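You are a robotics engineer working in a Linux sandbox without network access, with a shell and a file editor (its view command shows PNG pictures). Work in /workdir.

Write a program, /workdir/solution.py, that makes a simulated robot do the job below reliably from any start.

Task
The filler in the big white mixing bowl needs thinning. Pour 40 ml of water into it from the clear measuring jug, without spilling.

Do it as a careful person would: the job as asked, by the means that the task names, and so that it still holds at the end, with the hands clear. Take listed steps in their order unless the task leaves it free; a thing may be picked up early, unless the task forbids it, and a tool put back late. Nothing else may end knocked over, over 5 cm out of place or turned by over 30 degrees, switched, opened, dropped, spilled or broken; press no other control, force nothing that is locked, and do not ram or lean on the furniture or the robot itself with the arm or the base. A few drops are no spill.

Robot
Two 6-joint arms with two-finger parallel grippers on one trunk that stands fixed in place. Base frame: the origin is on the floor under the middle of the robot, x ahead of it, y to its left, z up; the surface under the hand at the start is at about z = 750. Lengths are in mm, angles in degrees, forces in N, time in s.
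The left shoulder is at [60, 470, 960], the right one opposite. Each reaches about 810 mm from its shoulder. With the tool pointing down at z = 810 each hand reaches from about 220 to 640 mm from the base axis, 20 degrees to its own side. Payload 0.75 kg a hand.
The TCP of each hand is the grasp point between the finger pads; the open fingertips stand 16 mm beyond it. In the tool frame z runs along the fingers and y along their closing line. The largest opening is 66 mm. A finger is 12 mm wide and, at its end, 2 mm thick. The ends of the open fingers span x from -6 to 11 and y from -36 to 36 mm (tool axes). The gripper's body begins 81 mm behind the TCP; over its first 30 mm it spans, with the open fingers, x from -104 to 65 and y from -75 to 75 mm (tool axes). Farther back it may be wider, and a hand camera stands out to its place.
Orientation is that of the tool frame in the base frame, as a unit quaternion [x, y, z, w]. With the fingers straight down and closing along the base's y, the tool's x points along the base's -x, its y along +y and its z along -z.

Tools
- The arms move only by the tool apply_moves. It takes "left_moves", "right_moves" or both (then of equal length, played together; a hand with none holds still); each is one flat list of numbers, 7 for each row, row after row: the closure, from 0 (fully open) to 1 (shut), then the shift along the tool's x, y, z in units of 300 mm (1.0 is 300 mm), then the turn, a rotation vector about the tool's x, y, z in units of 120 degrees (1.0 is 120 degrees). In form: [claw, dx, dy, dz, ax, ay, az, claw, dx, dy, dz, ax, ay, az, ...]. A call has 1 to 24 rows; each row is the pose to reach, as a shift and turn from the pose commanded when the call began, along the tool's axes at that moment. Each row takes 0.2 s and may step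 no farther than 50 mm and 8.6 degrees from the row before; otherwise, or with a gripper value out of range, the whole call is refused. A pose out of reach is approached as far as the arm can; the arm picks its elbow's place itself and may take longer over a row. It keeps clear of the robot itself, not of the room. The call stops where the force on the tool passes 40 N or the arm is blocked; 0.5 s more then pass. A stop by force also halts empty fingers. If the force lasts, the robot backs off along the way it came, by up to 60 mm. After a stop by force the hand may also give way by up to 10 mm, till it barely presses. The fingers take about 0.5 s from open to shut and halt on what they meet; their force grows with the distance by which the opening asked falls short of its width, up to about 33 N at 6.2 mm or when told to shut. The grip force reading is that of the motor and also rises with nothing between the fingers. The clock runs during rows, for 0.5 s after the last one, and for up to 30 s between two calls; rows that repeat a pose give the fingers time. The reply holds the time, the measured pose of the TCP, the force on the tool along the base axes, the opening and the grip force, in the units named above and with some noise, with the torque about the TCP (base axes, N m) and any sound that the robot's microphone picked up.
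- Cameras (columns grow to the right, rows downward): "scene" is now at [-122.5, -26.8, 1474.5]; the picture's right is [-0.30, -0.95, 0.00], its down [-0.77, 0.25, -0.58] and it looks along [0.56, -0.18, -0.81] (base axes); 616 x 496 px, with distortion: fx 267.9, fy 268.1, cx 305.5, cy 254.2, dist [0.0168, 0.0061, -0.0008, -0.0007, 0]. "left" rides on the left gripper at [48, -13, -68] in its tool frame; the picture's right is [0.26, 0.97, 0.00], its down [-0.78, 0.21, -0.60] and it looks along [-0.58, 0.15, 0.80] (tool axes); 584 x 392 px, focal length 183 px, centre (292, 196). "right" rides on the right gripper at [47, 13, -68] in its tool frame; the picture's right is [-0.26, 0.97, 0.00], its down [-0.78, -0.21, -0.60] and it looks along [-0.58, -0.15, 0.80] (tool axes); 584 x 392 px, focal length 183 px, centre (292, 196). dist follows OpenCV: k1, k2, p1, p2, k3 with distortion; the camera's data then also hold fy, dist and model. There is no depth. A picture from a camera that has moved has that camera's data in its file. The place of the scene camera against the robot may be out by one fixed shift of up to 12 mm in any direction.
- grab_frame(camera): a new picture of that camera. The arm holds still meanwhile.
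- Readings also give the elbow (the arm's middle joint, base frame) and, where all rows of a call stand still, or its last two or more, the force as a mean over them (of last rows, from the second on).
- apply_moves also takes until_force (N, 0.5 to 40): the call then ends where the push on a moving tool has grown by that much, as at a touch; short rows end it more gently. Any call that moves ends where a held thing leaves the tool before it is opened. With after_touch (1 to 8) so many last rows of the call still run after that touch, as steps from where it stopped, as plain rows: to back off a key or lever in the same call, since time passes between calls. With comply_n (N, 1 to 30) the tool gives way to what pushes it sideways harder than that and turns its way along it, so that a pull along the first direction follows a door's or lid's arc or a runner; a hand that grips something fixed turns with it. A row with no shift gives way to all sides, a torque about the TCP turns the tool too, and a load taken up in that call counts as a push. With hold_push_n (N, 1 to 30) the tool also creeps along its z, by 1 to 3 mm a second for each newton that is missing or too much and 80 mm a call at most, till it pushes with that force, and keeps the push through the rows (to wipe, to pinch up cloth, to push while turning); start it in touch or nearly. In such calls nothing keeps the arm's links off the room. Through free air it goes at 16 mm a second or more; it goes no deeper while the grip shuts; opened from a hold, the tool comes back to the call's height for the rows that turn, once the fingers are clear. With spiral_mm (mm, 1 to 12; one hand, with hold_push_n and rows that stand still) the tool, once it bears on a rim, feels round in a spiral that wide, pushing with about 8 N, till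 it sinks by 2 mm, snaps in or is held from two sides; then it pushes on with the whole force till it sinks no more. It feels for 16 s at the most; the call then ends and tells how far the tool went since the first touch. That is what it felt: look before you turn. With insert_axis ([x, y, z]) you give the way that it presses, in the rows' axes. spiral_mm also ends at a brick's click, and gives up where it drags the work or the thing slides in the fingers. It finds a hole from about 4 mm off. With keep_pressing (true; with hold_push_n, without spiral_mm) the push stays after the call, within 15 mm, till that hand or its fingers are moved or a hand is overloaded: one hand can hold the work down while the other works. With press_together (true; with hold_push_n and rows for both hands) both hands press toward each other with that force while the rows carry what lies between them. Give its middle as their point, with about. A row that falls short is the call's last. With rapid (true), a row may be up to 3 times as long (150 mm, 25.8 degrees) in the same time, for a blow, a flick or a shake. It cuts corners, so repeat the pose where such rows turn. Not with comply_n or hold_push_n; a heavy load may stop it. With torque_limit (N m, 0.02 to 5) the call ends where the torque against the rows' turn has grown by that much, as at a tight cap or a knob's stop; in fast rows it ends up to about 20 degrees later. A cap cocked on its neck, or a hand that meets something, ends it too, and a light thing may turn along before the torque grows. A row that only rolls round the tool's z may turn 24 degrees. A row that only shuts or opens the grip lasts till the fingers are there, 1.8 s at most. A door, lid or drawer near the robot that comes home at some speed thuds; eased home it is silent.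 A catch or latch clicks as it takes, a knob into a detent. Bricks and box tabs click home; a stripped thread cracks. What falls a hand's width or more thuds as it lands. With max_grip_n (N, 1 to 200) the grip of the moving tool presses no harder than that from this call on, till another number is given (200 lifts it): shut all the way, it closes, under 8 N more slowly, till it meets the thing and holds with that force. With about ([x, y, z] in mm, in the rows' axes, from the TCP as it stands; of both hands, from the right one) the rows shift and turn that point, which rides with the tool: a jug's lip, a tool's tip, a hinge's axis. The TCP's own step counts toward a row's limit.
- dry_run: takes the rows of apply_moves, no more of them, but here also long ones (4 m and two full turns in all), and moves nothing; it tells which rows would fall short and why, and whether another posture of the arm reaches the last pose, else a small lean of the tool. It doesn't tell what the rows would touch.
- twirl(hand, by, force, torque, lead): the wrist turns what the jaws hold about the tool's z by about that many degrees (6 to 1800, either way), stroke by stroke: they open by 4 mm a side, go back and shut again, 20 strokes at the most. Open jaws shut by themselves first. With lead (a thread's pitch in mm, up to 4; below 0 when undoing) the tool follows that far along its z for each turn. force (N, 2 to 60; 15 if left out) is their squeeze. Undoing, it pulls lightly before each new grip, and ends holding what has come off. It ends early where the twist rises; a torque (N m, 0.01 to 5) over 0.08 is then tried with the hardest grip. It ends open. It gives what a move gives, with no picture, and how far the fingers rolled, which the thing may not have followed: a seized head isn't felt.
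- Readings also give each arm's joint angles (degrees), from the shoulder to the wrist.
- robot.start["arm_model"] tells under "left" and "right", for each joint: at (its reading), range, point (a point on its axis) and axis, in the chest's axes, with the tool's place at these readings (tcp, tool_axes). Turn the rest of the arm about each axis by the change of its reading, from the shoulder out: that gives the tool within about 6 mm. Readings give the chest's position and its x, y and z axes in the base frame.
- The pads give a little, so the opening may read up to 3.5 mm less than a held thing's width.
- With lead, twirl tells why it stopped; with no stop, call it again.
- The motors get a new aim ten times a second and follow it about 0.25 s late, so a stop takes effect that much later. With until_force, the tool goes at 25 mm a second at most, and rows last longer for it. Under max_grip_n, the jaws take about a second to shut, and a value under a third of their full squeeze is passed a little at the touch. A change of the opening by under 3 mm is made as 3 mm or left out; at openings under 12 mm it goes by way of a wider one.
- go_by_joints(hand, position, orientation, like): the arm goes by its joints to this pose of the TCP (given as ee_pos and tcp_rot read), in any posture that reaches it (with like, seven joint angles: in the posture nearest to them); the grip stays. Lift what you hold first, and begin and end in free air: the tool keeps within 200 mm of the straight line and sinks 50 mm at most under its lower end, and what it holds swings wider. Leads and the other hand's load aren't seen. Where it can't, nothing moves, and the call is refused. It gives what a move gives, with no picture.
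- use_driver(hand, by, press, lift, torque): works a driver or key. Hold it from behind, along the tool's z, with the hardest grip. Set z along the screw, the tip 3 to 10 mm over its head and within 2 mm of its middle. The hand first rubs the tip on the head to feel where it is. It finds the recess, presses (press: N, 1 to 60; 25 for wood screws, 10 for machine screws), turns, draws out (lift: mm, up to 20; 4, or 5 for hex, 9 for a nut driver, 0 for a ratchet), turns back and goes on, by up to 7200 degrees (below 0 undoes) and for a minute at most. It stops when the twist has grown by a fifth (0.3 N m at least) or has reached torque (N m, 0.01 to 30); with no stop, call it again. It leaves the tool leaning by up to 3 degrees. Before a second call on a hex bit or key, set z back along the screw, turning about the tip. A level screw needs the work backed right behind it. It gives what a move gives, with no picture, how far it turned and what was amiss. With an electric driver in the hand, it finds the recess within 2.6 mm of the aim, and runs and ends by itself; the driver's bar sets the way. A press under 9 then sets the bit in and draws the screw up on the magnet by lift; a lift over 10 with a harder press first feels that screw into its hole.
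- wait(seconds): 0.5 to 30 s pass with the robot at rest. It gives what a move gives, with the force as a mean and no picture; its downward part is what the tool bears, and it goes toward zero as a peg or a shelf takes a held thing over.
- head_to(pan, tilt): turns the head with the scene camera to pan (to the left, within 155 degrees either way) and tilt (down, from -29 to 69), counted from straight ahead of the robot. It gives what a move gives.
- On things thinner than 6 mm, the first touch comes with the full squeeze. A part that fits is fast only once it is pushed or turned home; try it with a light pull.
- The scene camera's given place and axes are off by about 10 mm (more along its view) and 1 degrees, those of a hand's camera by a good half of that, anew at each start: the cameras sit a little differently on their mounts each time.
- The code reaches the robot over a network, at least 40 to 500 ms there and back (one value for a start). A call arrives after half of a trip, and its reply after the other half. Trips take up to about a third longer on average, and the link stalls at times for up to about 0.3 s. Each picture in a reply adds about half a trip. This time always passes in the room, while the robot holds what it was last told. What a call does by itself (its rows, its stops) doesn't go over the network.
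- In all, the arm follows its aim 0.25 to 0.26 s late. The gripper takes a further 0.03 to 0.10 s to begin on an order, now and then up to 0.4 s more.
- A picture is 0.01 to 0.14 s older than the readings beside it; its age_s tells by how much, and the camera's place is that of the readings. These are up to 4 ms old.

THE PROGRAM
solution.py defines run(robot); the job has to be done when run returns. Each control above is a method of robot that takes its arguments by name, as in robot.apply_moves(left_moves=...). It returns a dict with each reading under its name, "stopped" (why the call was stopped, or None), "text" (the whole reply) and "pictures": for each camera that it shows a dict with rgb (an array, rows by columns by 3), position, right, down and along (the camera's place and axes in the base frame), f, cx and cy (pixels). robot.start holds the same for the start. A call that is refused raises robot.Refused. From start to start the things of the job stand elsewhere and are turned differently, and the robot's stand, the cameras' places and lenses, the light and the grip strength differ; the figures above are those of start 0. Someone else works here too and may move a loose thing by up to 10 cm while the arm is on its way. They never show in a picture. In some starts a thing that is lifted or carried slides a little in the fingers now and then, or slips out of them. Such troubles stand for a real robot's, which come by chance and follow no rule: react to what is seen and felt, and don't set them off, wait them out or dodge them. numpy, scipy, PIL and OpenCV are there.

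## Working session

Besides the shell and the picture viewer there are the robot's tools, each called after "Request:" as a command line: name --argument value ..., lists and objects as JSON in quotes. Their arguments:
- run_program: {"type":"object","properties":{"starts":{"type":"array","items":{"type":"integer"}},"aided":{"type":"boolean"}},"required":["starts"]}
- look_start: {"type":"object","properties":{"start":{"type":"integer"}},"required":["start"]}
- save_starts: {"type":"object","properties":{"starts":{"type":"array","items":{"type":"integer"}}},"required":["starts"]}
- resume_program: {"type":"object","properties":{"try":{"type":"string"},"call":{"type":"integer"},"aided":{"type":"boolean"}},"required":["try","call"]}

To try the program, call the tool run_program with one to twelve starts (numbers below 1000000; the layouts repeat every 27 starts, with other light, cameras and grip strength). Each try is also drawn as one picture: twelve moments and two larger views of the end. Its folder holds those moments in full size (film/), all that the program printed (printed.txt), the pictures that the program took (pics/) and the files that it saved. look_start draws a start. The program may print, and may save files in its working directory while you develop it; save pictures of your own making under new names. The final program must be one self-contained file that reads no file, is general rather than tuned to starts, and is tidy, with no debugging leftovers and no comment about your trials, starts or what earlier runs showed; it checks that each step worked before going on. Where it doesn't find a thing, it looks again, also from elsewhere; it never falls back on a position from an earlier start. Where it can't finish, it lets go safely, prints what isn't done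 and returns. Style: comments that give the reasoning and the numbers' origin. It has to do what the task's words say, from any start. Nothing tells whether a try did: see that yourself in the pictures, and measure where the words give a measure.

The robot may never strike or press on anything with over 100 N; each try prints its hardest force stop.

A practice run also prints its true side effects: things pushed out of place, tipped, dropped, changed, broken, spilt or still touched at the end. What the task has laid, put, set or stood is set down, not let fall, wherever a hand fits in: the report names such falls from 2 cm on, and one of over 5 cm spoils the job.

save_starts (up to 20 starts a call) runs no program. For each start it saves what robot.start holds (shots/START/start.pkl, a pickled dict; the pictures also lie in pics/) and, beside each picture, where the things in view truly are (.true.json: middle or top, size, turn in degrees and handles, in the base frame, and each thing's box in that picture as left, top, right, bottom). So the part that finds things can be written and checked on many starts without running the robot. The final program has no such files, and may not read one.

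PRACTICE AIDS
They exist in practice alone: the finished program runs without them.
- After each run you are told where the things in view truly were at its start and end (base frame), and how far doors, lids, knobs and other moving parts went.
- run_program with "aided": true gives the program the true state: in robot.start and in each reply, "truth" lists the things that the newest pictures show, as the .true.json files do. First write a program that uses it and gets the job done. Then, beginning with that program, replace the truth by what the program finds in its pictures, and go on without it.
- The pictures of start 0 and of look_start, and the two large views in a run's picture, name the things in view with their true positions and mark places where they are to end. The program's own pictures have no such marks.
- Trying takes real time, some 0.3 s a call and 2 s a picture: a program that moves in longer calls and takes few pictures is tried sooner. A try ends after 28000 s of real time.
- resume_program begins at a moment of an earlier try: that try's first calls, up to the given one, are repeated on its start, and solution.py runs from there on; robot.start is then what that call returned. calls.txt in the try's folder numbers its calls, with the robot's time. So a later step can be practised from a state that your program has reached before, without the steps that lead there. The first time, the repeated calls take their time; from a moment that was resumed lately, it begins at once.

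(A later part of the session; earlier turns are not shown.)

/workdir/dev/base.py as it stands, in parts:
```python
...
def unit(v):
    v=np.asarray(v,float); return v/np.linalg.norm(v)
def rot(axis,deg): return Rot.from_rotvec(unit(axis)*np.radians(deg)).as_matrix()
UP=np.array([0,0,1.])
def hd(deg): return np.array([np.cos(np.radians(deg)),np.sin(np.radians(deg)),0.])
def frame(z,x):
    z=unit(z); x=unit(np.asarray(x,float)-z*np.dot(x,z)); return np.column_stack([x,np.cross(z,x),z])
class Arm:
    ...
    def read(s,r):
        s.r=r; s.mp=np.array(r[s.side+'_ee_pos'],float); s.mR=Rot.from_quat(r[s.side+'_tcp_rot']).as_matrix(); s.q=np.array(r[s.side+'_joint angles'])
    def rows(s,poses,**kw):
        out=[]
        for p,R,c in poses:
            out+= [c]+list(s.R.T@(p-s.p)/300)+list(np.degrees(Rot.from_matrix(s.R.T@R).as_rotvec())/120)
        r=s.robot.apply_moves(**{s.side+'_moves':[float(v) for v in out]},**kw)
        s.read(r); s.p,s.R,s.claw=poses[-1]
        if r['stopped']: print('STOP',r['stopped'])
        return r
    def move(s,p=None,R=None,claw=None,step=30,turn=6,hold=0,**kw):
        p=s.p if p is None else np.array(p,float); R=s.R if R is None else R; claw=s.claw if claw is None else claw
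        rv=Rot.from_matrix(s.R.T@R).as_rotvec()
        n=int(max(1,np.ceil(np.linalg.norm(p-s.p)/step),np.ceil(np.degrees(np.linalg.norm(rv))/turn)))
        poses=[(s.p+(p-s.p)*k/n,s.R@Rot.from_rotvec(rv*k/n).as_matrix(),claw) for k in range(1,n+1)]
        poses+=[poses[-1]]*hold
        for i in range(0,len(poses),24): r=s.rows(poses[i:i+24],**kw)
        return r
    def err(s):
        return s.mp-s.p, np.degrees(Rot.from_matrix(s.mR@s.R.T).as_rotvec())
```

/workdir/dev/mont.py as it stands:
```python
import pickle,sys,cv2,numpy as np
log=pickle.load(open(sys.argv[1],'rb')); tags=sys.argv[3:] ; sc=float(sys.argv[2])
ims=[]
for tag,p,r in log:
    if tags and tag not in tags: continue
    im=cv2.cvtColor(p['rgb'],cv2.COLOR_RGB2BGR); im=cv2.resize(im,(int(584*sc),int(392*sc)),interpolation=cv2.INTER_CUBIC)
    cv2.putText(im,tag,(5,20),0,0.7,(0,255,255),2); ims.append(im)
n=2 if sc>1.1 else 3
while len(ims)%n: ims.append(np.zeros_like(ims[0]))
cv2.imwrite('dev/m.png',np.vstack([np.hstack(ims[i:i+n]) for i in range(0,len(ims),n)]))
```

View /workdir/dev/m.png

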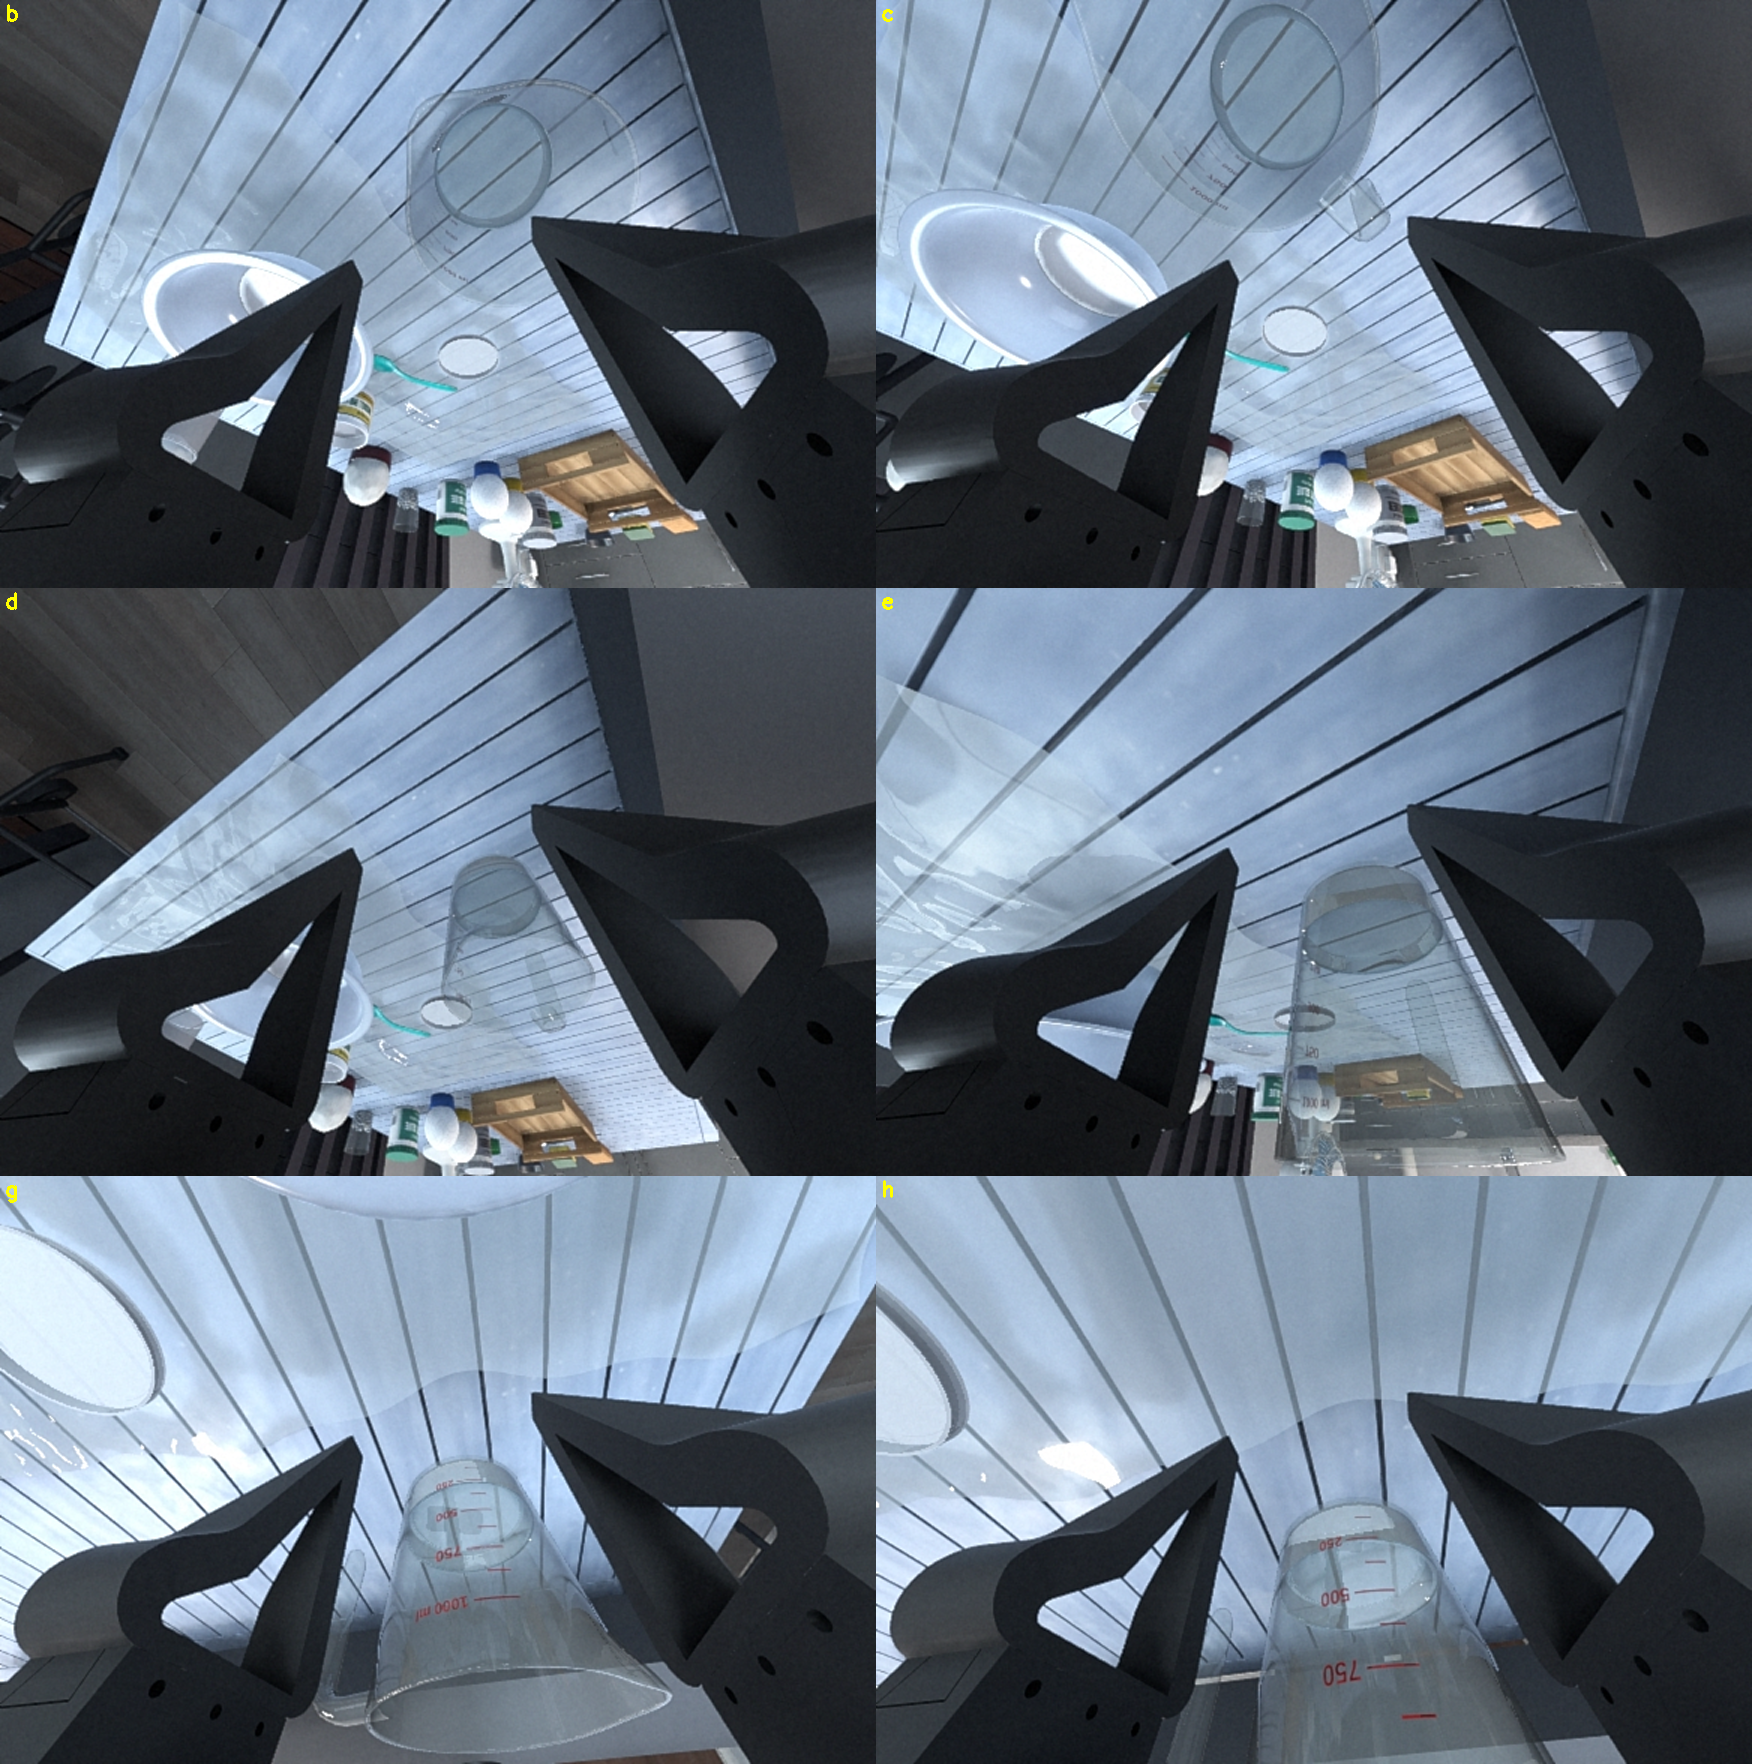

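```bash
cd /workdir; cat > dev/crop.py <<'E'
import pickle,sys,cv2,numpy as np
log={t:p for t,p,r in pickle.load(open(sys.argv[1],'rb'))}
ims=[]
for a in sys.argv[2:]:
    t,x,y,h=a.split(','); x,y,h=int(x),int(y),int(h)
    im=cv2.cvtColor(log[t]['rgb'],cv2.COLOR_RGB2BGR)
    c=cv2.getRectSubPix(im,(2*h,2*h),(x-.5,y-.5)); c=cv2.resize(c,(600,600),interpolation=cv2.INTER_CUBIC)[::-1,::-1].copy()
    cv2.putText(c,t,(5,20),0,0.7,(0,255,255),2); ims.append(c)
n=3 if len(ims)!=4 else 2
while len(ims)%n: ims.append(np.zeros_like(ims[0]))
cv2.imwrite('dev/m.png',np.vstack([np.hstack(ims[i:i+n]) for i in range(0,len(ims),n)]))
E
python3 dev/crop.py runs/003_start0/log.pkl c,270,80,90 e,335,235,65 h,322,265,70 g,320,290,120
```

```text
(no output)
```

View /workdir/dev/m.png

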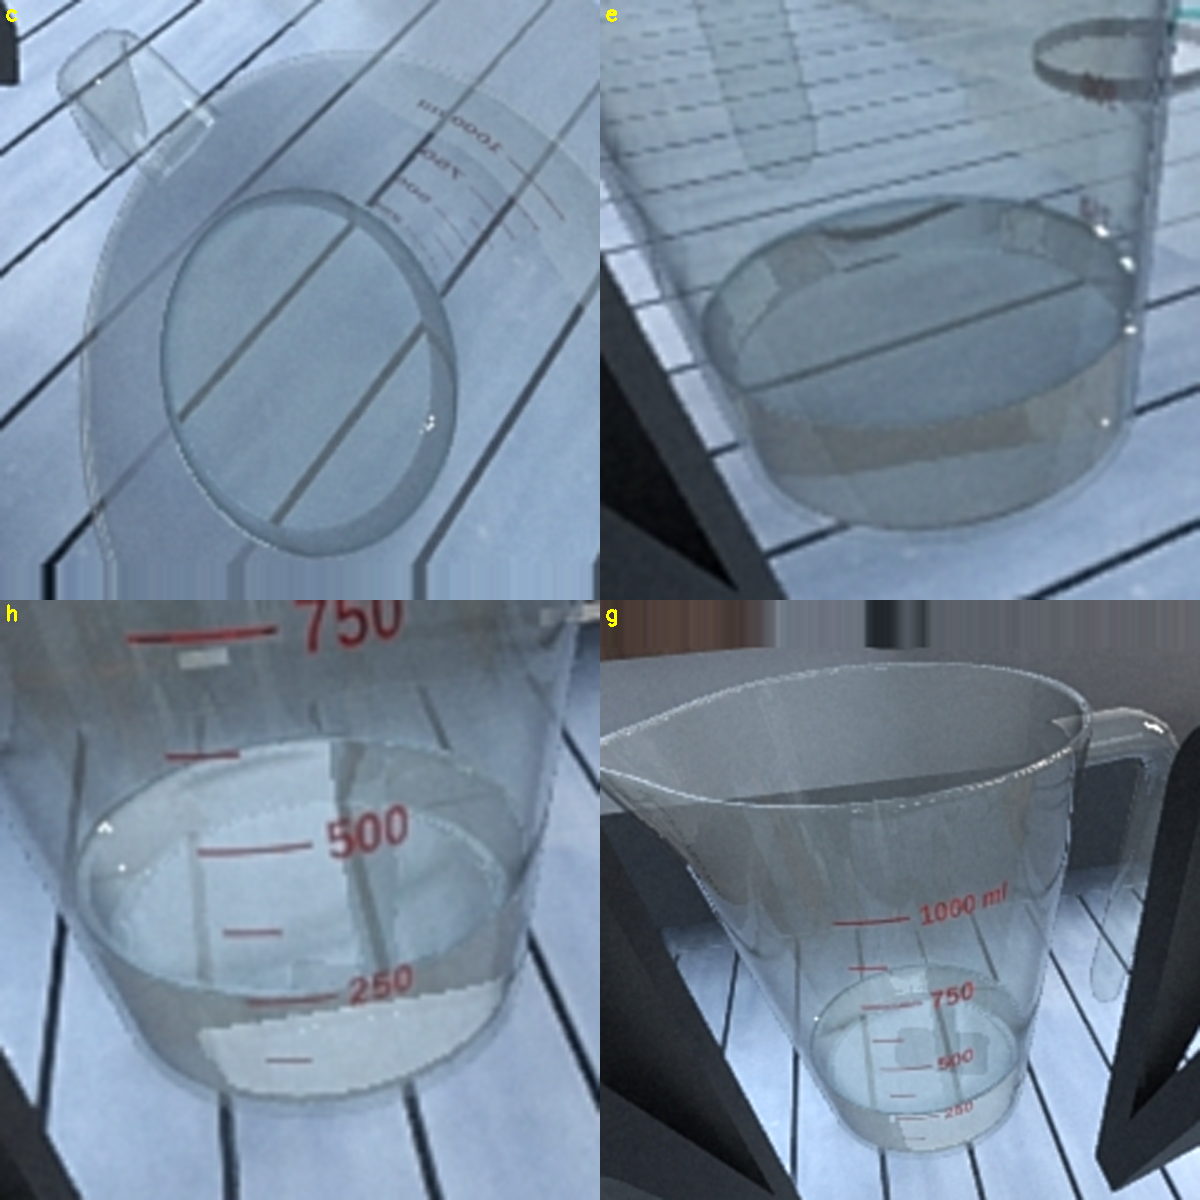

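```bash
cd /workdir; cat >> dev/base.py <<'E'
def ik(side,p,R):
    """both wrist solutions (j1,j2,j4,j5,j6,j7), or [] if out of reach"""
    sg=1 if side=='right' else -1
    w=p-199.8*R[:,2]-np.array([60,-470*sg,960.])
    h=np.degrees(np.arctan2(w[1],w[0])); r=np.hypot(w[0],w[1]); D=np.hypot(r,w[2]); a,b=305.9,300.
    c=(D*D-a*a-b*b)/(2*a*b)
    if c>=1: return []
    e=np.arccos(c); up=np.arctan2(r,w[2])-np.arctan2(b*np.sin(e),a+b*np.cos(e))
    j2=np.degrees(up)-11.31; j4=np.degrees(e)+11.31
    F=rot(UP,h)@rot([0,1,0],j2+j4)      # forearm frame, z along forearm
    M=F.T@R
    out=[]
    j5,j6,j7=Rot.from_matrix(M).as_euler('ZYZ',degrees=True)
    wrap=lambda x:(x+180)%360-180
    for q in ((j5,j6,j7),(wrap(j5+180),-j6,wrap(j7+180))):
        out.append(np.array([h*sg,j2,j4,q[0]*sg,q[1],q[2]*sg]))
    return out
LIM=np.array([[-175,175],[-104,70],[2,178],[-175,175],[-105,126],[-175,175.]])
E
cat > dev/t1.py <<'E'
exec(open('dev/base.py').read())
import json
for s in (0,4):
    d=pickle.load(open(f'shots/{s}/start.pkl','rb'))
    for side in ('left','right'):
        print(d[side+'_joint angles'], ik(side,np.array(d[side+'_ee_pos']),Rot.from_quat(d[side+'_tcp_rot']).as_matrix()))
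for tag,p,r in pickle.load(open('runs/003_start0/log.pkl','rb'))[3:6]:
    print(r['right_joint angles'], ik('right',np.array(r['right_ee_pos']),Rot.from_quat(r['right_tcp_rot']).as_matrix())[0])
# platform edge from scene pics: ray through a few picked pixels at trial heights
def ray(p,u,v):
    x=cv2.undistortPoints(np.array([[[u,v]]],float),np.array([[p['f'],0,p['cx']],[0,p['fy'],p['cy']],[0,0,1]]),p['dist'])[0,0]
    return p['along']+x[0]*p['right']+x[1]*p['down']
p=pickle.load(open('shots/0/start.pkl','rb'))['pictures']['scene']
for z in (800,833,860):
    print(z,[p['position']+ (d:=ray(p,*uv))*(z-p['position'][2])/d[2] for uv in ((20,384),(360,281),(462,251))])
L={t:p for t,p,r in pickle.load(open('runs/003_start0/log.pkl','rb'))}
for z in (800,833,860):
  for t,uvs in (('b',((468,5),(520,140))),('d',((428,5),(443,140)))):
    p=L[t]
    print(z,t,[p['position']+ (d:=p['along']+(u-292)/183.4*p['right']+(v-196)/183.4*p['down'])*(z-p['position'][2])/d[2] for u,v in uvs])
E
python3 dev/t1.py
```

```text
[60.6, 19.0, 0.0, 58.2, 0.0, 103.5, 60.5] [array([ 60.58,  18.94,  58.2 ,   0.02, 103.52,  60.47]), array([  60.58,   18.94,   58.2 , -179.98, -103.52, -119.53])]
[25.0, 8.0, 0.0, 84.8, -0.1, 87.7, 24.9] [array([24.99,  7.96, 84.83, -0.12, 87.78, 24.88]), array([  24.99,    7.96,   84.83,  179.88,  -87.78, -155.12])]
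[62.2, 29.2, 0.0, 47.0, 0.0, 104.4, 62.1] [array([ 62.16,  29.12,  47.22,   0.04, 104.33,  62.05]), array([  62.16,   29.12,   47.22, -179.96, -104.33, -117.95])]
[7.1, -2.9, 0.0, 80.5, -0.1, 103.1, 6.9] [array([  7.06,  -3.04,  80.59,  -0.16, 103.05,   7.02]), array([   7.06,   -3.04,   80.59,  179.84, -103.05, -172.98])]Traceback (most recent call last):
  File "/workdir/dev/t1.py", line 8, in <module>
    print(r['right_joint angles'], ik('right',np.array(r['right_ee_pos']),Rot.from_quat(r['right_tcp_rot']).as_matrix())[0])
          ~^^^^^^^^^^^^^^^^^^^^^^
KeyError: 'right_joint angles'
```

```bash
cd /workdir; python3 - <<'E'
import pickle
l=pickle.load(open('runs/003_start0/log.pkl','rb'))
print(l[3][2].keys(), l[3][2]['text'])
E
sed -i '7,8d' dev/t1.py; python3 dev/t1.py | tail -9
```

```text
dict_keys(['stopped', 'text', 'taken', 'truth']) taken
800 [array([190.67, 545.78, 800.  ]), array([ 201.14, -294.77,  800.  ]), array([ 204.01, -641.06,  800.  ])]
833 [array([175.35, 517.77, 833.  ]), array([ 185.31, -281.66,  833.  ]), array([ 188.04, -611.  ,  833.  ])]
860 [array([162.82, 494.85, 860.  ]), array([ 172.35, -270.93,  860.  ]), array([ 174.97, -586.41,  860.  ])]
800 b [array([179.86, -42.49, 800.  ]), array([169.06, 139.26, 800.  ])]
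800 d [array([ 152.82, -227.33,  800.  ]), array([162.85, -93.18, 800.  ])]
833 b [array([198.95, -54.34, 833.  ]), array([189.7, 101.5, 833. ])]
833 d [array([ 170.22, -231.85,  833.  ]), array([ 178.76, -117.53,  833.  ])]
860 b [array([214.58, -64.03, 860.  ]), array([206.58,  70.61, 860.  ])]
860 d [array([ 184.45, -235.55,  860.  ]), array([ 191.79, -137.46,  860.  ])]
```

```bash
cd /workdir; cat > dev/t2.py <<'E'
exec(open('dev/base.py').read())
import json,sys
np.set_printoptions(precision=0)
def things(s):
    th={}
    for c in ('scene','left','right'):
        for t in json.load(open(f'shots/{s}/pics/000_{c}.true.json'))['things']: th[t['name']]=t
    return th['measuring jug'],th['plastic mixing bowl']
# jug frame: x spout, y marks side, z up, origin base centre
def jugR(spout_heading,tilt=0): return rot(UP,spout_heading)@rot([0,1,0],tilt)
LIP=np.array([75,0,145.]); G=np.array([-91.5,0,90.])
for s in (0,15,21,12,7,23,11,14):
    j,b=things(s); d=hd(j['yaw']); C=np.array(j['centre'])-11.5*d; C[2]=750; B=np.array(b['centre'])
    print('start',s,C,j['yaw'],B)
    sh=j['yaw']+180
    rad=np.degrees(np.arctan2(C[1]+470,C[0]-60))
    sg=1 if np.cos(np.radians(sh+90-rad))>0 else -1
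    for pitch in (45,):
      for cam in (1,-1):
        c,sn=np.cos(np.radians(pitch)),np.sin(np.radians(pitch))
        T=frame([0,sg*c,-sn],cam*np.array([0,sg*sn,c]))
        Rj=jugR(sh); print('  pitch',pitch,'cam',cam,'sg',sg,'grasp',ik('right',C+Rj@G,Rj@T))
        radb=np.degrees(np.arctan2(B[1]+470,B[0]-60))
        lip=B-40*hd(radb); lip[2]=890
        for tilt in (0,30,57):
            Rp=jugR(radb-sg*90,tilt); l=lip+[0,0,max(0,(57-tilt)*1.7)]
            print('       pour',tilt,ik('right',l+Rp@(G-LIP),Rp@T))
E
python3 dev/t2.py | sed 's/array//g' | head -80
```

```text
start 0 [327. -62. 750.] 95.0 [625. -94. 790.]
  pitch 45 cam 1 sg 1 grasp [([ 76.,  42.,  80., -54.,  55., -77.]), ([ 76.,  42.,  80., 126., -55., 103.])]
       pour 0 [([  52.,   39.,   67.,  -24.,   33., -146.]), ([ 52.,  39.,  67., 156., -33.,  34.])]
       pour 30 [([  45.,   34.,   71.,   28.,   26., -176.]), ([  45.,   34.,   71., -152.,  -26.,    4.])]
       pour 57 [([ 36.,  33.,  76.,  78.,  35., 153.]), ([  36.,   33.,   76., -102.,  -35.,  -27.])]
  pitch 45 cam -1 sg 1 grasp [([ 76.,  42.,  80., -54.,  55., 103.]), ([ 76.,  42.,  80., 126., -55., -77.])]
       pour 0 [([ 52.,  39.,  67., -24.,  33.,  34.]), ([  52.,   39.,   67.,  156.,  -33., -146.])]
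       pour 30 [([45., 34., 71., 28., 26.,  4.]), ([  45.,   34.,   71., -152.,  -26., -176.])]
       pour 57 [([ 36.,  33.,  76.,  78.,  35., -27.]), ([  36.,   33.,   76., -102.,  -35.,  153.])]
start 15 [ 424. -142.  750.] 82.0 [ 725. -144.  790.]
  pitch 45 cam 1 sg 1 grasp [([ 62.,  42.,  81., -55.,  54., -78.]), ([ 62.,  42.,  81., 125., -54., 102.])]
       pour 0 [([  43.,   57.,   34.,  -16.,   47., -157.]), ([ 43.,  57.,  34., 164., -47.,  23.])]
       pour 30 [([  36.,   50.,   42.,   21.,   38., -168.]), ([  36.,   50.,   42., -159.,  -38.,   12.])]
       pour 57 [([ 28.,  48.,  50.,  64.,  40., 171.]), ([  28.,   48.,   50., -116.,  -40.,   -9.])]
  pitch 45 cam -1 sg 1 grasp [([ 62.,  42.,  81., -55.,  54., 102.]), ([ 62.,  42.,  81., 125., -54., -78.])]
       pour 0 [([ 43.,  57.,  34., -16.,  47.,  23.]), ([  43.,   57.,   34.,  164.,  -47., -157.])]
       pour 30 [([36., 50., 42., 21., 38., 12.]), ([  36.,   50.,   42., -159.,  -38., -168.])]
       pour 57 [([28., 48., 50., 64., 40., -9.]), ([  28.,   48.,   50., -116.,  -40.,  171.])]
start 21 [459.  70. 750.] 135.0 [ 693. -120.  790.]
  pitch 45 cam 1 sg 1 grasp [([  65.,   54.,   58.,  -30.,   29., -139.]), ([ 65.,  54.,  58., 150., -29.,  41.])]
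       pour 0 [([  46.,   50.,   46.,  -18.,   41., -154.]), ([ 46.,  50.,  46., 162., -41.,  26.])]
       pour 30 [([  39.,   45.,   52.,   23.,   34., -170.]), ([  39.,   45.,   52., -157.,  -34.,   10.])]
       pour 57 [([ 31.,  43.,  59.,  68.,  38., 165.]), ([  31.,   43.,   59., -112.,  -38.,  -15.])]
  pitch 45 cam -1 sg 1 grasp [([ 65.,  54.,  58., -30.,  29.,  41.]), ([  65.,   54.,   58.,  150.,  -29., -139.])]
       pour 0 [([ 46.,  50.,  46., -18.,  41.,  26.]), ([  46.,   50.,   46.,  162.,  -41., -154.])]
       pour 30 [([39., 45., 52., 23., 34., 10.]), ([  39.,   45.,   52., -157.,  -34., -170.])]
       pour 57 [([ 31.,  43.,  59.,  68.,  38., -15.]), ([  31.,   43.,   59., -112.,  -38.,  165.])]
start 12 [330.   6. 750.] -94.0 [625. -94. 790.]
  pitch 45 cam 1 sg -1 grasp [([ 73.,  29., 105., -60.,  52., -61.]), ([ 73.,  29., 105., 120., -52., 119.])]
       pour 0 [([ 15.,  39.,  67.,  24.,  33., 146.]), ([  15.,   39.,   67., -156.,  -33.,  -34.])]
       pour 30 [([ 22.,  34.,  71., -28.,  26., 176.]), ([ 22.,  34.,  71., 152., -26.,  -4.])]
       pour 57 [([  32.,   33.,   76.,  -78.,   35., -153.]), ([ 32.,  33.,  76., 102., -35.,  27.])]
  pitch 45 cam -1 sg -1 grasp [([ 73.,  29., 105., -60.,  52., 119.]), ([ 73.,  29., 105., 120., -52., -61.])]
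       pour 0 [([ 15.,  39.,  67.,  24.,  33., -34.]), ([  15.,   39.,   67., -156.,  -33.,  146.])]
       pour 30 [([ 22.,  34.,  71., -28.,  26.,  -4.]), ([ 22.,  34.,  71., 152., -26., 176.])]
       pour 57 [([ 32.,  33.,  76., -78.,  35.,  27.]), ([  32.,   33.,   76.,  102.,  -35., -153.])]
start 7 [343.  88. 750.] -96.0 [625. -94. 790.]
  pitch 45 cam 1 sg -1 grasp [([ 75.,  42.,  80., -52.,  62., -72.]), ([ 75.,  42.,  80., 128., -62., 108.])]
       pour 0 [([ 15.,  39.,  67.,  24.,  33., 146.]), ([  15.,   39.,   67., -156.,  -33.,  -34.])]
       pour 30 [([ 22.,  34.,  71., -28.,  26., 176.]), ([ 22.,  34.,  71., 152., -26.,  -4.])]
       pour 57 [([  32.,   33.,   76.,  -78.,   35., -153.]), ([ 32.,  33.,  76., 102., -35.,  27.])]
  pitch 45 cam -1 sg -1 grasp [([ 75.,  42.,  80., -52.,  62., 108.]), ([ 75.,  42.,  80., 128., -62., -72.])]
       pour 0 [([ 15.,  39.,  67.,  24.,  33., -34.]), ([  15.,   39.,   67., -156.,  -33.,  146.])]
       pour 30 [([ 22.,  34.,  71., -28.,  26.,  -4.]), ([ 22.,  34.,  71., 152., -26., 176.])]
       pour 57 [([ 32.,  33.,  76., -78.,  35.,  27.]), ([  32.,   33.,   76.,  102.,  -35., -153.])]
start 23 [ 396. -133.  750.] -94.0 [675. -94. 790.]
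  pitch 45 cam 1 sg -1 grasp [([ 54.,  17., 128., -81.,  37., -53.]), ([ 54.,  17., 128.,  99., -37., 127.])]
       pour 0 [([ 14.,  49.,  48.,  19.,  41., 153.]), ([  14.,   49.,   48., -161.,  -41.,  -27.])]
       pour 30 [([ 21.,  44.,  54., -23.,  33., 170.]), ([ 21.,  44.,  54., 157., -33., -10.])]
       pour 57 [([  29.,   42.,   60.,  -69.,   38., -165.]), ([ 29.,  42.,  60., 111., -38.,  15.])]
  pitch 45 cam -1 sg -1 grasp [([ 54.,  17., 128., -81.,  37., 127.]), ([ 54.,  17., 128.,  99., -37., -53.])]
       pour 0 [([ 14.,  49.,  48.,  19.,  41., -27.]), ([  14.,   49.,   48., -161.,  -41.,  153.])]
       pour 30 [([ 21.,  44.,  54., -23.,  33., -10.]), ([ 21.,  44.,  54., 157., -33., 170.])]
       pour 57 [([ 29.,  42.,  60., -69.,  38.,  15.]), ([  29.,   42.,   60.,  111.,  -38., -165.])]
start 11 [380.   1. 750.] -176.0 [675. -94. 790.]
  pitch 45 cam 1 sg 1 grasp [([ 54.,  28., 108.,  77.,  28.,  73.]), ([  54.,   28.,  108., -103.,  -28., -107.])]
       pour 0 [([  49.,   49.,   48.,  -19.,   41., -153.]), ([ 49.,  49.,  48., 161., -41.,  27.])]
       pour 30 [([  42.,   44.,   54.,   23.,   33., -170.]), ([  42.,   44.,   54., -157.,  -33.,   10.])]
       pour 57 [([ 33.,  42.,  60.,  69.,  38., 165.]), ([  33.,   42.,   60., -111.,  -38.,  -15.])]
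  pitch 45 cam -1 sg 1 grasp [([  54.,   28.,  108.,   77.,   28., -107.]), ([  54.,   28.,  108., -103.,  -28.,   73.])]
       pour 0 [([ 49.,  49.,  48., -19.,  41.,  27.]), ([  49.,   49.,   48.,  161.,  -41., -153.])]
       pour 30 [([42., 44., 54., 23., 33., 10.]), ([  42.,   44.,   54., -157.,  -33., -170.])]
       pour 57 [([ 33.,  42.,  60.,  69.,  38., -15.]), ([  33.,   42.,   60., -111.,  -38.,  165.])]
start 14 [306. -79. 750.] -3.0 [ 625. -194.  790.]
  pitch 45 cam 1 sg -1 grasp [([ 37.,  29., 106.,  71.,  35.,  72.]), ([  37.,   29.,  106., -109.,  -35., -108.])]
       pour 0 [([  6.,  30.,  83.,  32.,  28., 136.]), ([   6.,   30.,   83., -148.,  -28.,  -44.])]
       pour 30 [([  13.,   25.,   87.,  -34.,   20., -178.]), ([ 13.,  25.,  87., 146., -20.,   2.])]
       pour 57 [([  24.,   24.,   92.,  -87.,   34., -142.]), ([ 24.,  24.,  92.,  93., -34.,  38.])]
  pitch 45 cam -1 sg -1 grasp [([  37.,   29.,  106.,   71.,   35., -108.]), ([  37.,   29.,  106., -109.,  -35.,   72.])]
       pour 0 [([  6.,  30.,  83.,  32.,  28., -44.]), ([   6.,   30.,   83., -148.,  -28.,  136.])]
       pour 30 [([ 13.,  25.,  87., -34.,  20.,   2.]), ([  13.,   25.,   87.,  146.,  -20., -178.])]
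       pour 57 [([ 24.,  24.,  92., -87.,  34.,  38.]), ([  24.,   24.,   92.,   93.,  -34., -142.])]
```

```bash
cd /workdir; cat >> dev/base.py <<'E'
def jugR(spout_heading,tilt=0): return rot(UP,spout_heading)@rot([0,1,0],tilt)
def heading(v): return np.degrees(np.arctan2(v[1],v[0]))
CAM={'left':np.array([48,-13,-68.]),'right':np.array([47,13,-68.])}
def look_pose(side,eye,target,off=14,xdir=-UP):
    """tool pose with the camera at eye, target 'off' degrees from tool z toward -x"""
    F=frame(np.asarray(target,float)-eye,xdir); R=F@rot([0,1,0],off)
    return np.asarray(eye,float)-R@CAM[side],R
class Log:
    def __init__(s,robot): s.robot=robot; s.items=[]
    def snap(s,cam,tag,arm=None):
        r=s.robot.grab_frame(camera=cam)
        info={'truth':r.get('truth')}
        if arm is not None: info.update({k:v for k,v in arm.r.items() if k not in('pictures','truth')}); info['cmd']=(arm.p,arm.R)
        s.items.append((tag,dict(r['pictures'][cam]),info)); pickle.dump(s.items,open('log.pkl','wb'))
        j=[t for t in r.get('truth') or [] if 'jug' in t['name']]
        return j[0] if j else None
E
cat > dev/e2.py <<'E'
LIP=np.array([75,0,145.]); G=np.array([-91.5,0,90.])
def run(robot):
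    tr={t['name']:t for t in robot.start['truth']}
    j=tr['measuring jug']; B=np.array(tr['plastic mixing bowl']['centre'])
    d=hd(j['yaw']); C=np.array(j['centre'])-11.5*d; C[2]=750
    L=Arm(robot,'left'); A=Arm(robot,'right'); log=Log(robot)
    L.move([330,280,1080])
    sh=j['yaw']+180; rad=heading(C-[60,-470,0]); sg=1 if np.cos(np.radians(sh+90-rad))>0 else -1
    c=sn=np.sqrt(.5); T=frame([0,sg*c,-sn],-np.array([0,sg*sn,c]))
    Rj=jugR(sh); p=C+Rj@G; R=Rj@T; z=R[:,2]
    A.move(p-70*z+[0,0,130],R)
    A.move(p-70*z,R,claw=0.5,hold=2); print(A.err(),A.q); log.snap('right','pre',A)
    A.move(p-30*z,R,step=10,hold=2); e=A.err()[0]; print(A.err()); log.snap('right','pre2',A)
    A.move(p-e*0.7,R,step=8,hold=2); print(A.err()); log.snap('right','at',A)
    A.move(claw=1,hold=4); print(A.r['right_gripper_width'],A.r['right_grasp_force']); print(log.snap('right','shut',A))
    A.move(p+[0,0,50],R,step=6,hold=3); print('lift',A.err(),A.r['right_gripper_width']); print(log.snap('right','lift',A))
    radb=heading(B-[60,-470,0]); lip=B-15*hd(radb); lip[2]=895
    ph=radb-sg*90
    lip=lip-25*hd(ph)
    def pose(tilt):
        Rp=jugR(ph,tilt); l=lip+[0,0,max(0,(57-tilt)*2.0)]
        return l+Rp@(G-LIP),Rp@T
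    A.move([p[0],p[1],pose(0)[0][2]],step=15)
    A.move(*pose(0),step=15,turn=3,hold=2); print(log.snap('right','t0',A))
    A.rows([(*pose(t),1) for t in np.arange(2,46.1,2)]); 
    mid=lip-70*hd(ph)+[0,0,-10]
    eye=mid+170*unit(np.array([60,470,0])-mid*[1,1,0])+[0,0,90]
    lp,lR=look_pose('left',eye,mid); print(ik('left',lp,lR))
    L.move(lp-80*lR[:,2]+[0,0,50],lR); L.move(lp,lR,hold=2)
    t0=46
    for t in (46,50,53,56,58,60):
        A.rows([(*pose(x),1) for x in np.linspace(t0,t,6)]+[(*pose(t),1)]*8); t0=t
        Rm=A.mR@T.T; print(t,'read tilt',np.degrees(np.arccos(Rm[2,2])),A.err(),A.q,A.r['right_gripper_width'])
        j=log.snap('left',f'L{t}',A); print(j and (j['centre'],j['tilt'],j['yaw'])); log.snap('right',f'R{t}',A)
    A.rows([(*pose(t),1) for t in np.linspace(58,45,8)])
    L.move(lp-80*lR[:,2]+[0,0,50],lR);L.move([330,280,1080])
    A.rows([(*pose(t),1) for t in np.linspace(43,0,22)])
    A.move([p[0],p[1],pose(0)[0][2]],R,step=15,turn=3)
    A.move(p+[0,0,20],step=15); A.move(p-[0,0,3],step=3,hold=2); print(log.snap('right','down',A))
    A.move(claw=0.5,hold=2); A.move(p-70*z,step=10); A.move(p-70*z+[0,0,100]); log.snap('scene','end')
E
cat dev/base.py dev/e2.py > solution.py
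```

```text
(no output)
```

Request:
run_program --starts '[0,12]' --aided true

```text
start 0: the program ran to its end; ended at 91 s after 48 calls; force stops 1, the hardest at 40 N; side effects: spilled 10 ml or g; mixing bowl was pushed out of place; something was spilt; picture: runs/004_start0/film.png
truly, at the start (base frame, mm): measuring jug middle [326.0, -51.0, 822.0], turned 95.0 degrees; plastic mixing bowl middle [625.0, -94.0, 790.0], turned -90.0 degrees; tub lid middle [507.0, 133.0, 755.0], turned -90.0 degrees
truly, at the end (base frame, mm): measuring jug middle [530.0, 13.0, 828.0], turned 144.0 degrees; plastic mixing bowl middle [541.0, 24.0, 792.0], turned -63.0 degrees; tub lid middle [504.0, 153.0, 755.0], turned -87.0 degrees; plastic spoon middle [596.0, 113.0, 759.0], turned -66.0 degrees; plastic drop sheet middle [640.0, 41.0, 752.0], its own corners [[427.0, 396.0, 764.0], [412.0, -293.0, 757.0], [837.0, -307.0, 751.0], [815.0, 379.0, 757.0]], 99% lying open; filler tub middle [728.0, 86.0, 786.0], turned -77.0 degrees
(array([0.98, 2.02, 3.4 ]), array([ 0.12, -0.68, -0.13])) [ 82.   35.4   0.   81.9 -51.9  62.4 102.3]
(array([-0.4 , -2.15,  0.09]), array([-0.76, -0.62, -0.11]))
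(array([-0.7 , -0.4 ,  1.36]), array([-0.44, -0.6 ,  0.02]))
9.6 33.4
{'name': 'measuring jug', 'centre': [331.0, -49.0, 823.0], 'size': [173.0, 120.0, 145.0], 'yaw': 90.0, 'tilt': 0, 'foot_top_z': [749.0, 896.0], 'handles': [[330.0, 32.0, 829.0]]}
lift (array([ -1.63,  -5.6 , -29.4 ]), array([-2.45,  0.8 , -0.66])) 9.6
{'name': 'measuring jug', 'centre': [328.0, -57.0, 845.0], 'size': [173.0, 120.0, 145.0], 'yaw': 91.0, 'tilt': 3, 'foot_top_z': [768.0, 922.0], 'handles': [[328.0, 24.0, 849.0]]}
{'name': 'measuring jug', 'centre': [549.0, -11.0, 921.0], 'size': [173.0, 120.0, 145.0], 'yaw': 119.0, 'tilt': 3, 'foot_top_z': [844.0, 998.0], 'handles': [[510.0, 59.0, 927.0]]}
[array([43.02, 25.96, 84.47,  3.24, 21.51, -4.08]), array([  43.02,   25.96,   84.47, -176.76,  -21.51,  175.92])]
46 read tilt 43.07613197746923 (array([ 21.24, -22.53, -41.26]), array([-4.11,  0.83, -1.61])) [39.8 41.6  0.  63.4 48.4 31.1 -5.2] 9.6
([552.0, -9.0, 880.0], 43, 116.0)
50 read tilt 46.64678167670886 (array([ 17.17, -18.08, -43.29]), array([-4.49,  0.61, -1.01])) [39.  41.6  0.  64.3 55.1 31.8 -9.7] 9.6
([548.0, -5.0, 878.0], 46, 116.0)
53 read tilt 49.509474263081124 (array([ 13.59, -14.59, -44.77]), array([-4.54,  0.45, -0.69])) [ 38.4  41.7   0.   65.2  60.9  32.5 -13.5] 9.6
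([545.0, -2.0, 877.0], 49, 116.0)
56 read tilt 52.60133077730811 (array([ 12.08, -12.07, -43.88]), array([-4.45,  0.49, -0.76])) [ 37.6  41.7   0.   65.9  66.2  33.4 -16.5] 9.6
([544.0, 0.0, 877.0], 52, 116.0)
58 read tilt 54.74100554391374 (array([ 10.46, -10.29, -45.15]), array([-4.34,  0.58, -0.8 ])) [ 37.1  41.7   0.   66.5  69.6  34.  -18.2] 9.6
([543.0, 1.0, 878.0], 54, 116.0)
60 read tilt 58.6731244617442 (array([  1.75,  -0.46, -40.29]), array([-3.1 ,  2.17, -0.3 ])) [ 37.4  41.5   0.   66.3  72.9  35.4 -17.7] 9.6
([533.0, 12.0, 886.0], 58, 114.0)
STOP stopped in row 4 (right hand): the force on the tool passed its limit at 40 N (the readings are from after the stop); the commanded pose is now the measured one
{'name': 'measuring jug', 'centre': [526.0, -13.0, 830.0], 'size': [173.0, 120.0, 145.0], 'yaw': 115.0, 'tilt': 7, 'foot_top_z': [746.0, 914.0], 'handles': [[491.0, 60.0, 827.0]]}

start 12: the program ran to its end; ended at 88 s after 50 calls; force stops 0; side effects: none; picture: runs/004_start12/film.png
truly, at the start (base frame, mm): measuring jug middle [329.0, -5.0, 822.0], turned -94.0 degrees; plastic mixing bowl middle [625.0, -94.0, 790.0], turned -90.0 degrees; tub lid middle [507.0, 133.0, 755.0], turned -90.0 degrees
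truly, at the end (base frame, mm): measuring jug middle [344.0, 9.0, 822.0], turned -89.0 degrees; plastic mixing bowl middle [625.0, -94.0, 790.0], turned -90.0 degrees; tub lid middle [507.0, 133.0, 755.0], turned -90.0 degrees; plastic spoon middle [600.0, 109.0, 758.0], turned -72.0 degrees
(array([1.66, 1.15, 7.6 ]), array([ 0.4 , -0.45, -0.29])) [ 79.5  21.6   0.  105.1 -53.9  60.9 114.9]
(array([-0.06,  0.73,  6.89]), array([ 0.21, -0.44, -0.13]))
(array([-0.46, -1.49,  3.42]), array([-0.26, -0.32, -0.2 ]))
0.0 23.1
{'name': 'measuring jug', 'centre': [344.0, 9.0, 822.0], 'size': [173.0, 120.0, 145.0], 'yaw': -89.0, 'tilt': 0, 'foot_top_z': [750.0, 895.0], 'handles': [[346.0, -71.0, 830.0]]}
lift (array([ -0.42,  -3.29, -13.7 ]), array([-1.56,  0.34, -0.  ])) 0.0
{'name': 'measuring jug', 'centre': [344.0, 9.0, 822.0], 'size': [173.0, 120.0, 145.0], 'yaw': -89.0, 'tilt': 0, 'foot_top_z': [750.0, 895.0], 'handles': [[346.0, -71.0, 830.0]]}
{'name': 'measuring jug', 'centre': [344.0, 9.0, 822.0], 'size': [173.0, 120.0, 145.0], 'yaw': -89.0, 'tilt': 0, 'foot_top_z': [750.0, 895.0], 'handles': [[346.0, -71.0, 830.0]]}
[]
46 read tilt 45.188508403192436 (array([  0.74,   0.45, -24.26]), array([-0.34,  2.03,  0.01])) [ 25.   40.8   0.   62.7 -50.1  30.8   4.6] 0.0
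([344.0, 9.0, 822.0], 0, -89.0)
50 read tilt 49.22705977651269 (array([  1.8 ,   0.6 , -22.59]), array([-0.17,  1.68, -0.1 ])) [ 26.3  40.7   0.   63.6 -57.6  31.7   9.3] 0.0
([344.0, 9.0, 822.0], 0, -89.0)
53 read tilt 52.22919950401755 (array([  2.19,   0.01, -22.37]), array([-0.41,  2.04,  0.23])) [ 27.2  40.5   0.   64.5 -62.7  32.3  12. ] 0.0
([344.0, 9.0, 822.0], 0, -89.0)
56 read tilt 55.27621683281434 (array([  2.29,   1.19, -18.98]), array([-0.19,  1.6 ,  0.26])) [ 28.4  40.4   0.   65.1 -68.2  33.6  15.4] 0.0
([344.0, 9.0, 822.0], 0, -89.0)
58 read tilt 57.29952178465519 (array([  1.91,  -0.29, -19.25]), array([-0.2 ,  1.58, -0.13])) [ 29.   40.3   0.   65.8 -71.6  34.6  17.5] 0.0
([344.0, 9.0, 822.0], 0, -89.0)
60 read tilt 59.105566215451766 (array([  1.73,   0.38, -20.39]), array([-0.22,  1.98,  0.1 ])) [ 29.8  40.2   0.   65.9 -73.3  35.6  17.7] 0.0
([344.0, 9.0, 822.0], 0, -89.0)
{'name': 'measuring jug', 'centre': [344.0, 9.0, 822.0], 'size': [173.0, 120.0, 145.0], 'yaw': -89.0, 'tilt': 0, 'foot_top_z': [750.0, 895.0], 'handles': [[346.0, -71.0, 830.0]]}
```

```bash
cd /workdir; python3 dev/mont.py runs/004_start0/log.pkl 1.0 pre at lift L46 L53 L58 R46 R53 R58
```

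```text
(no output)
```

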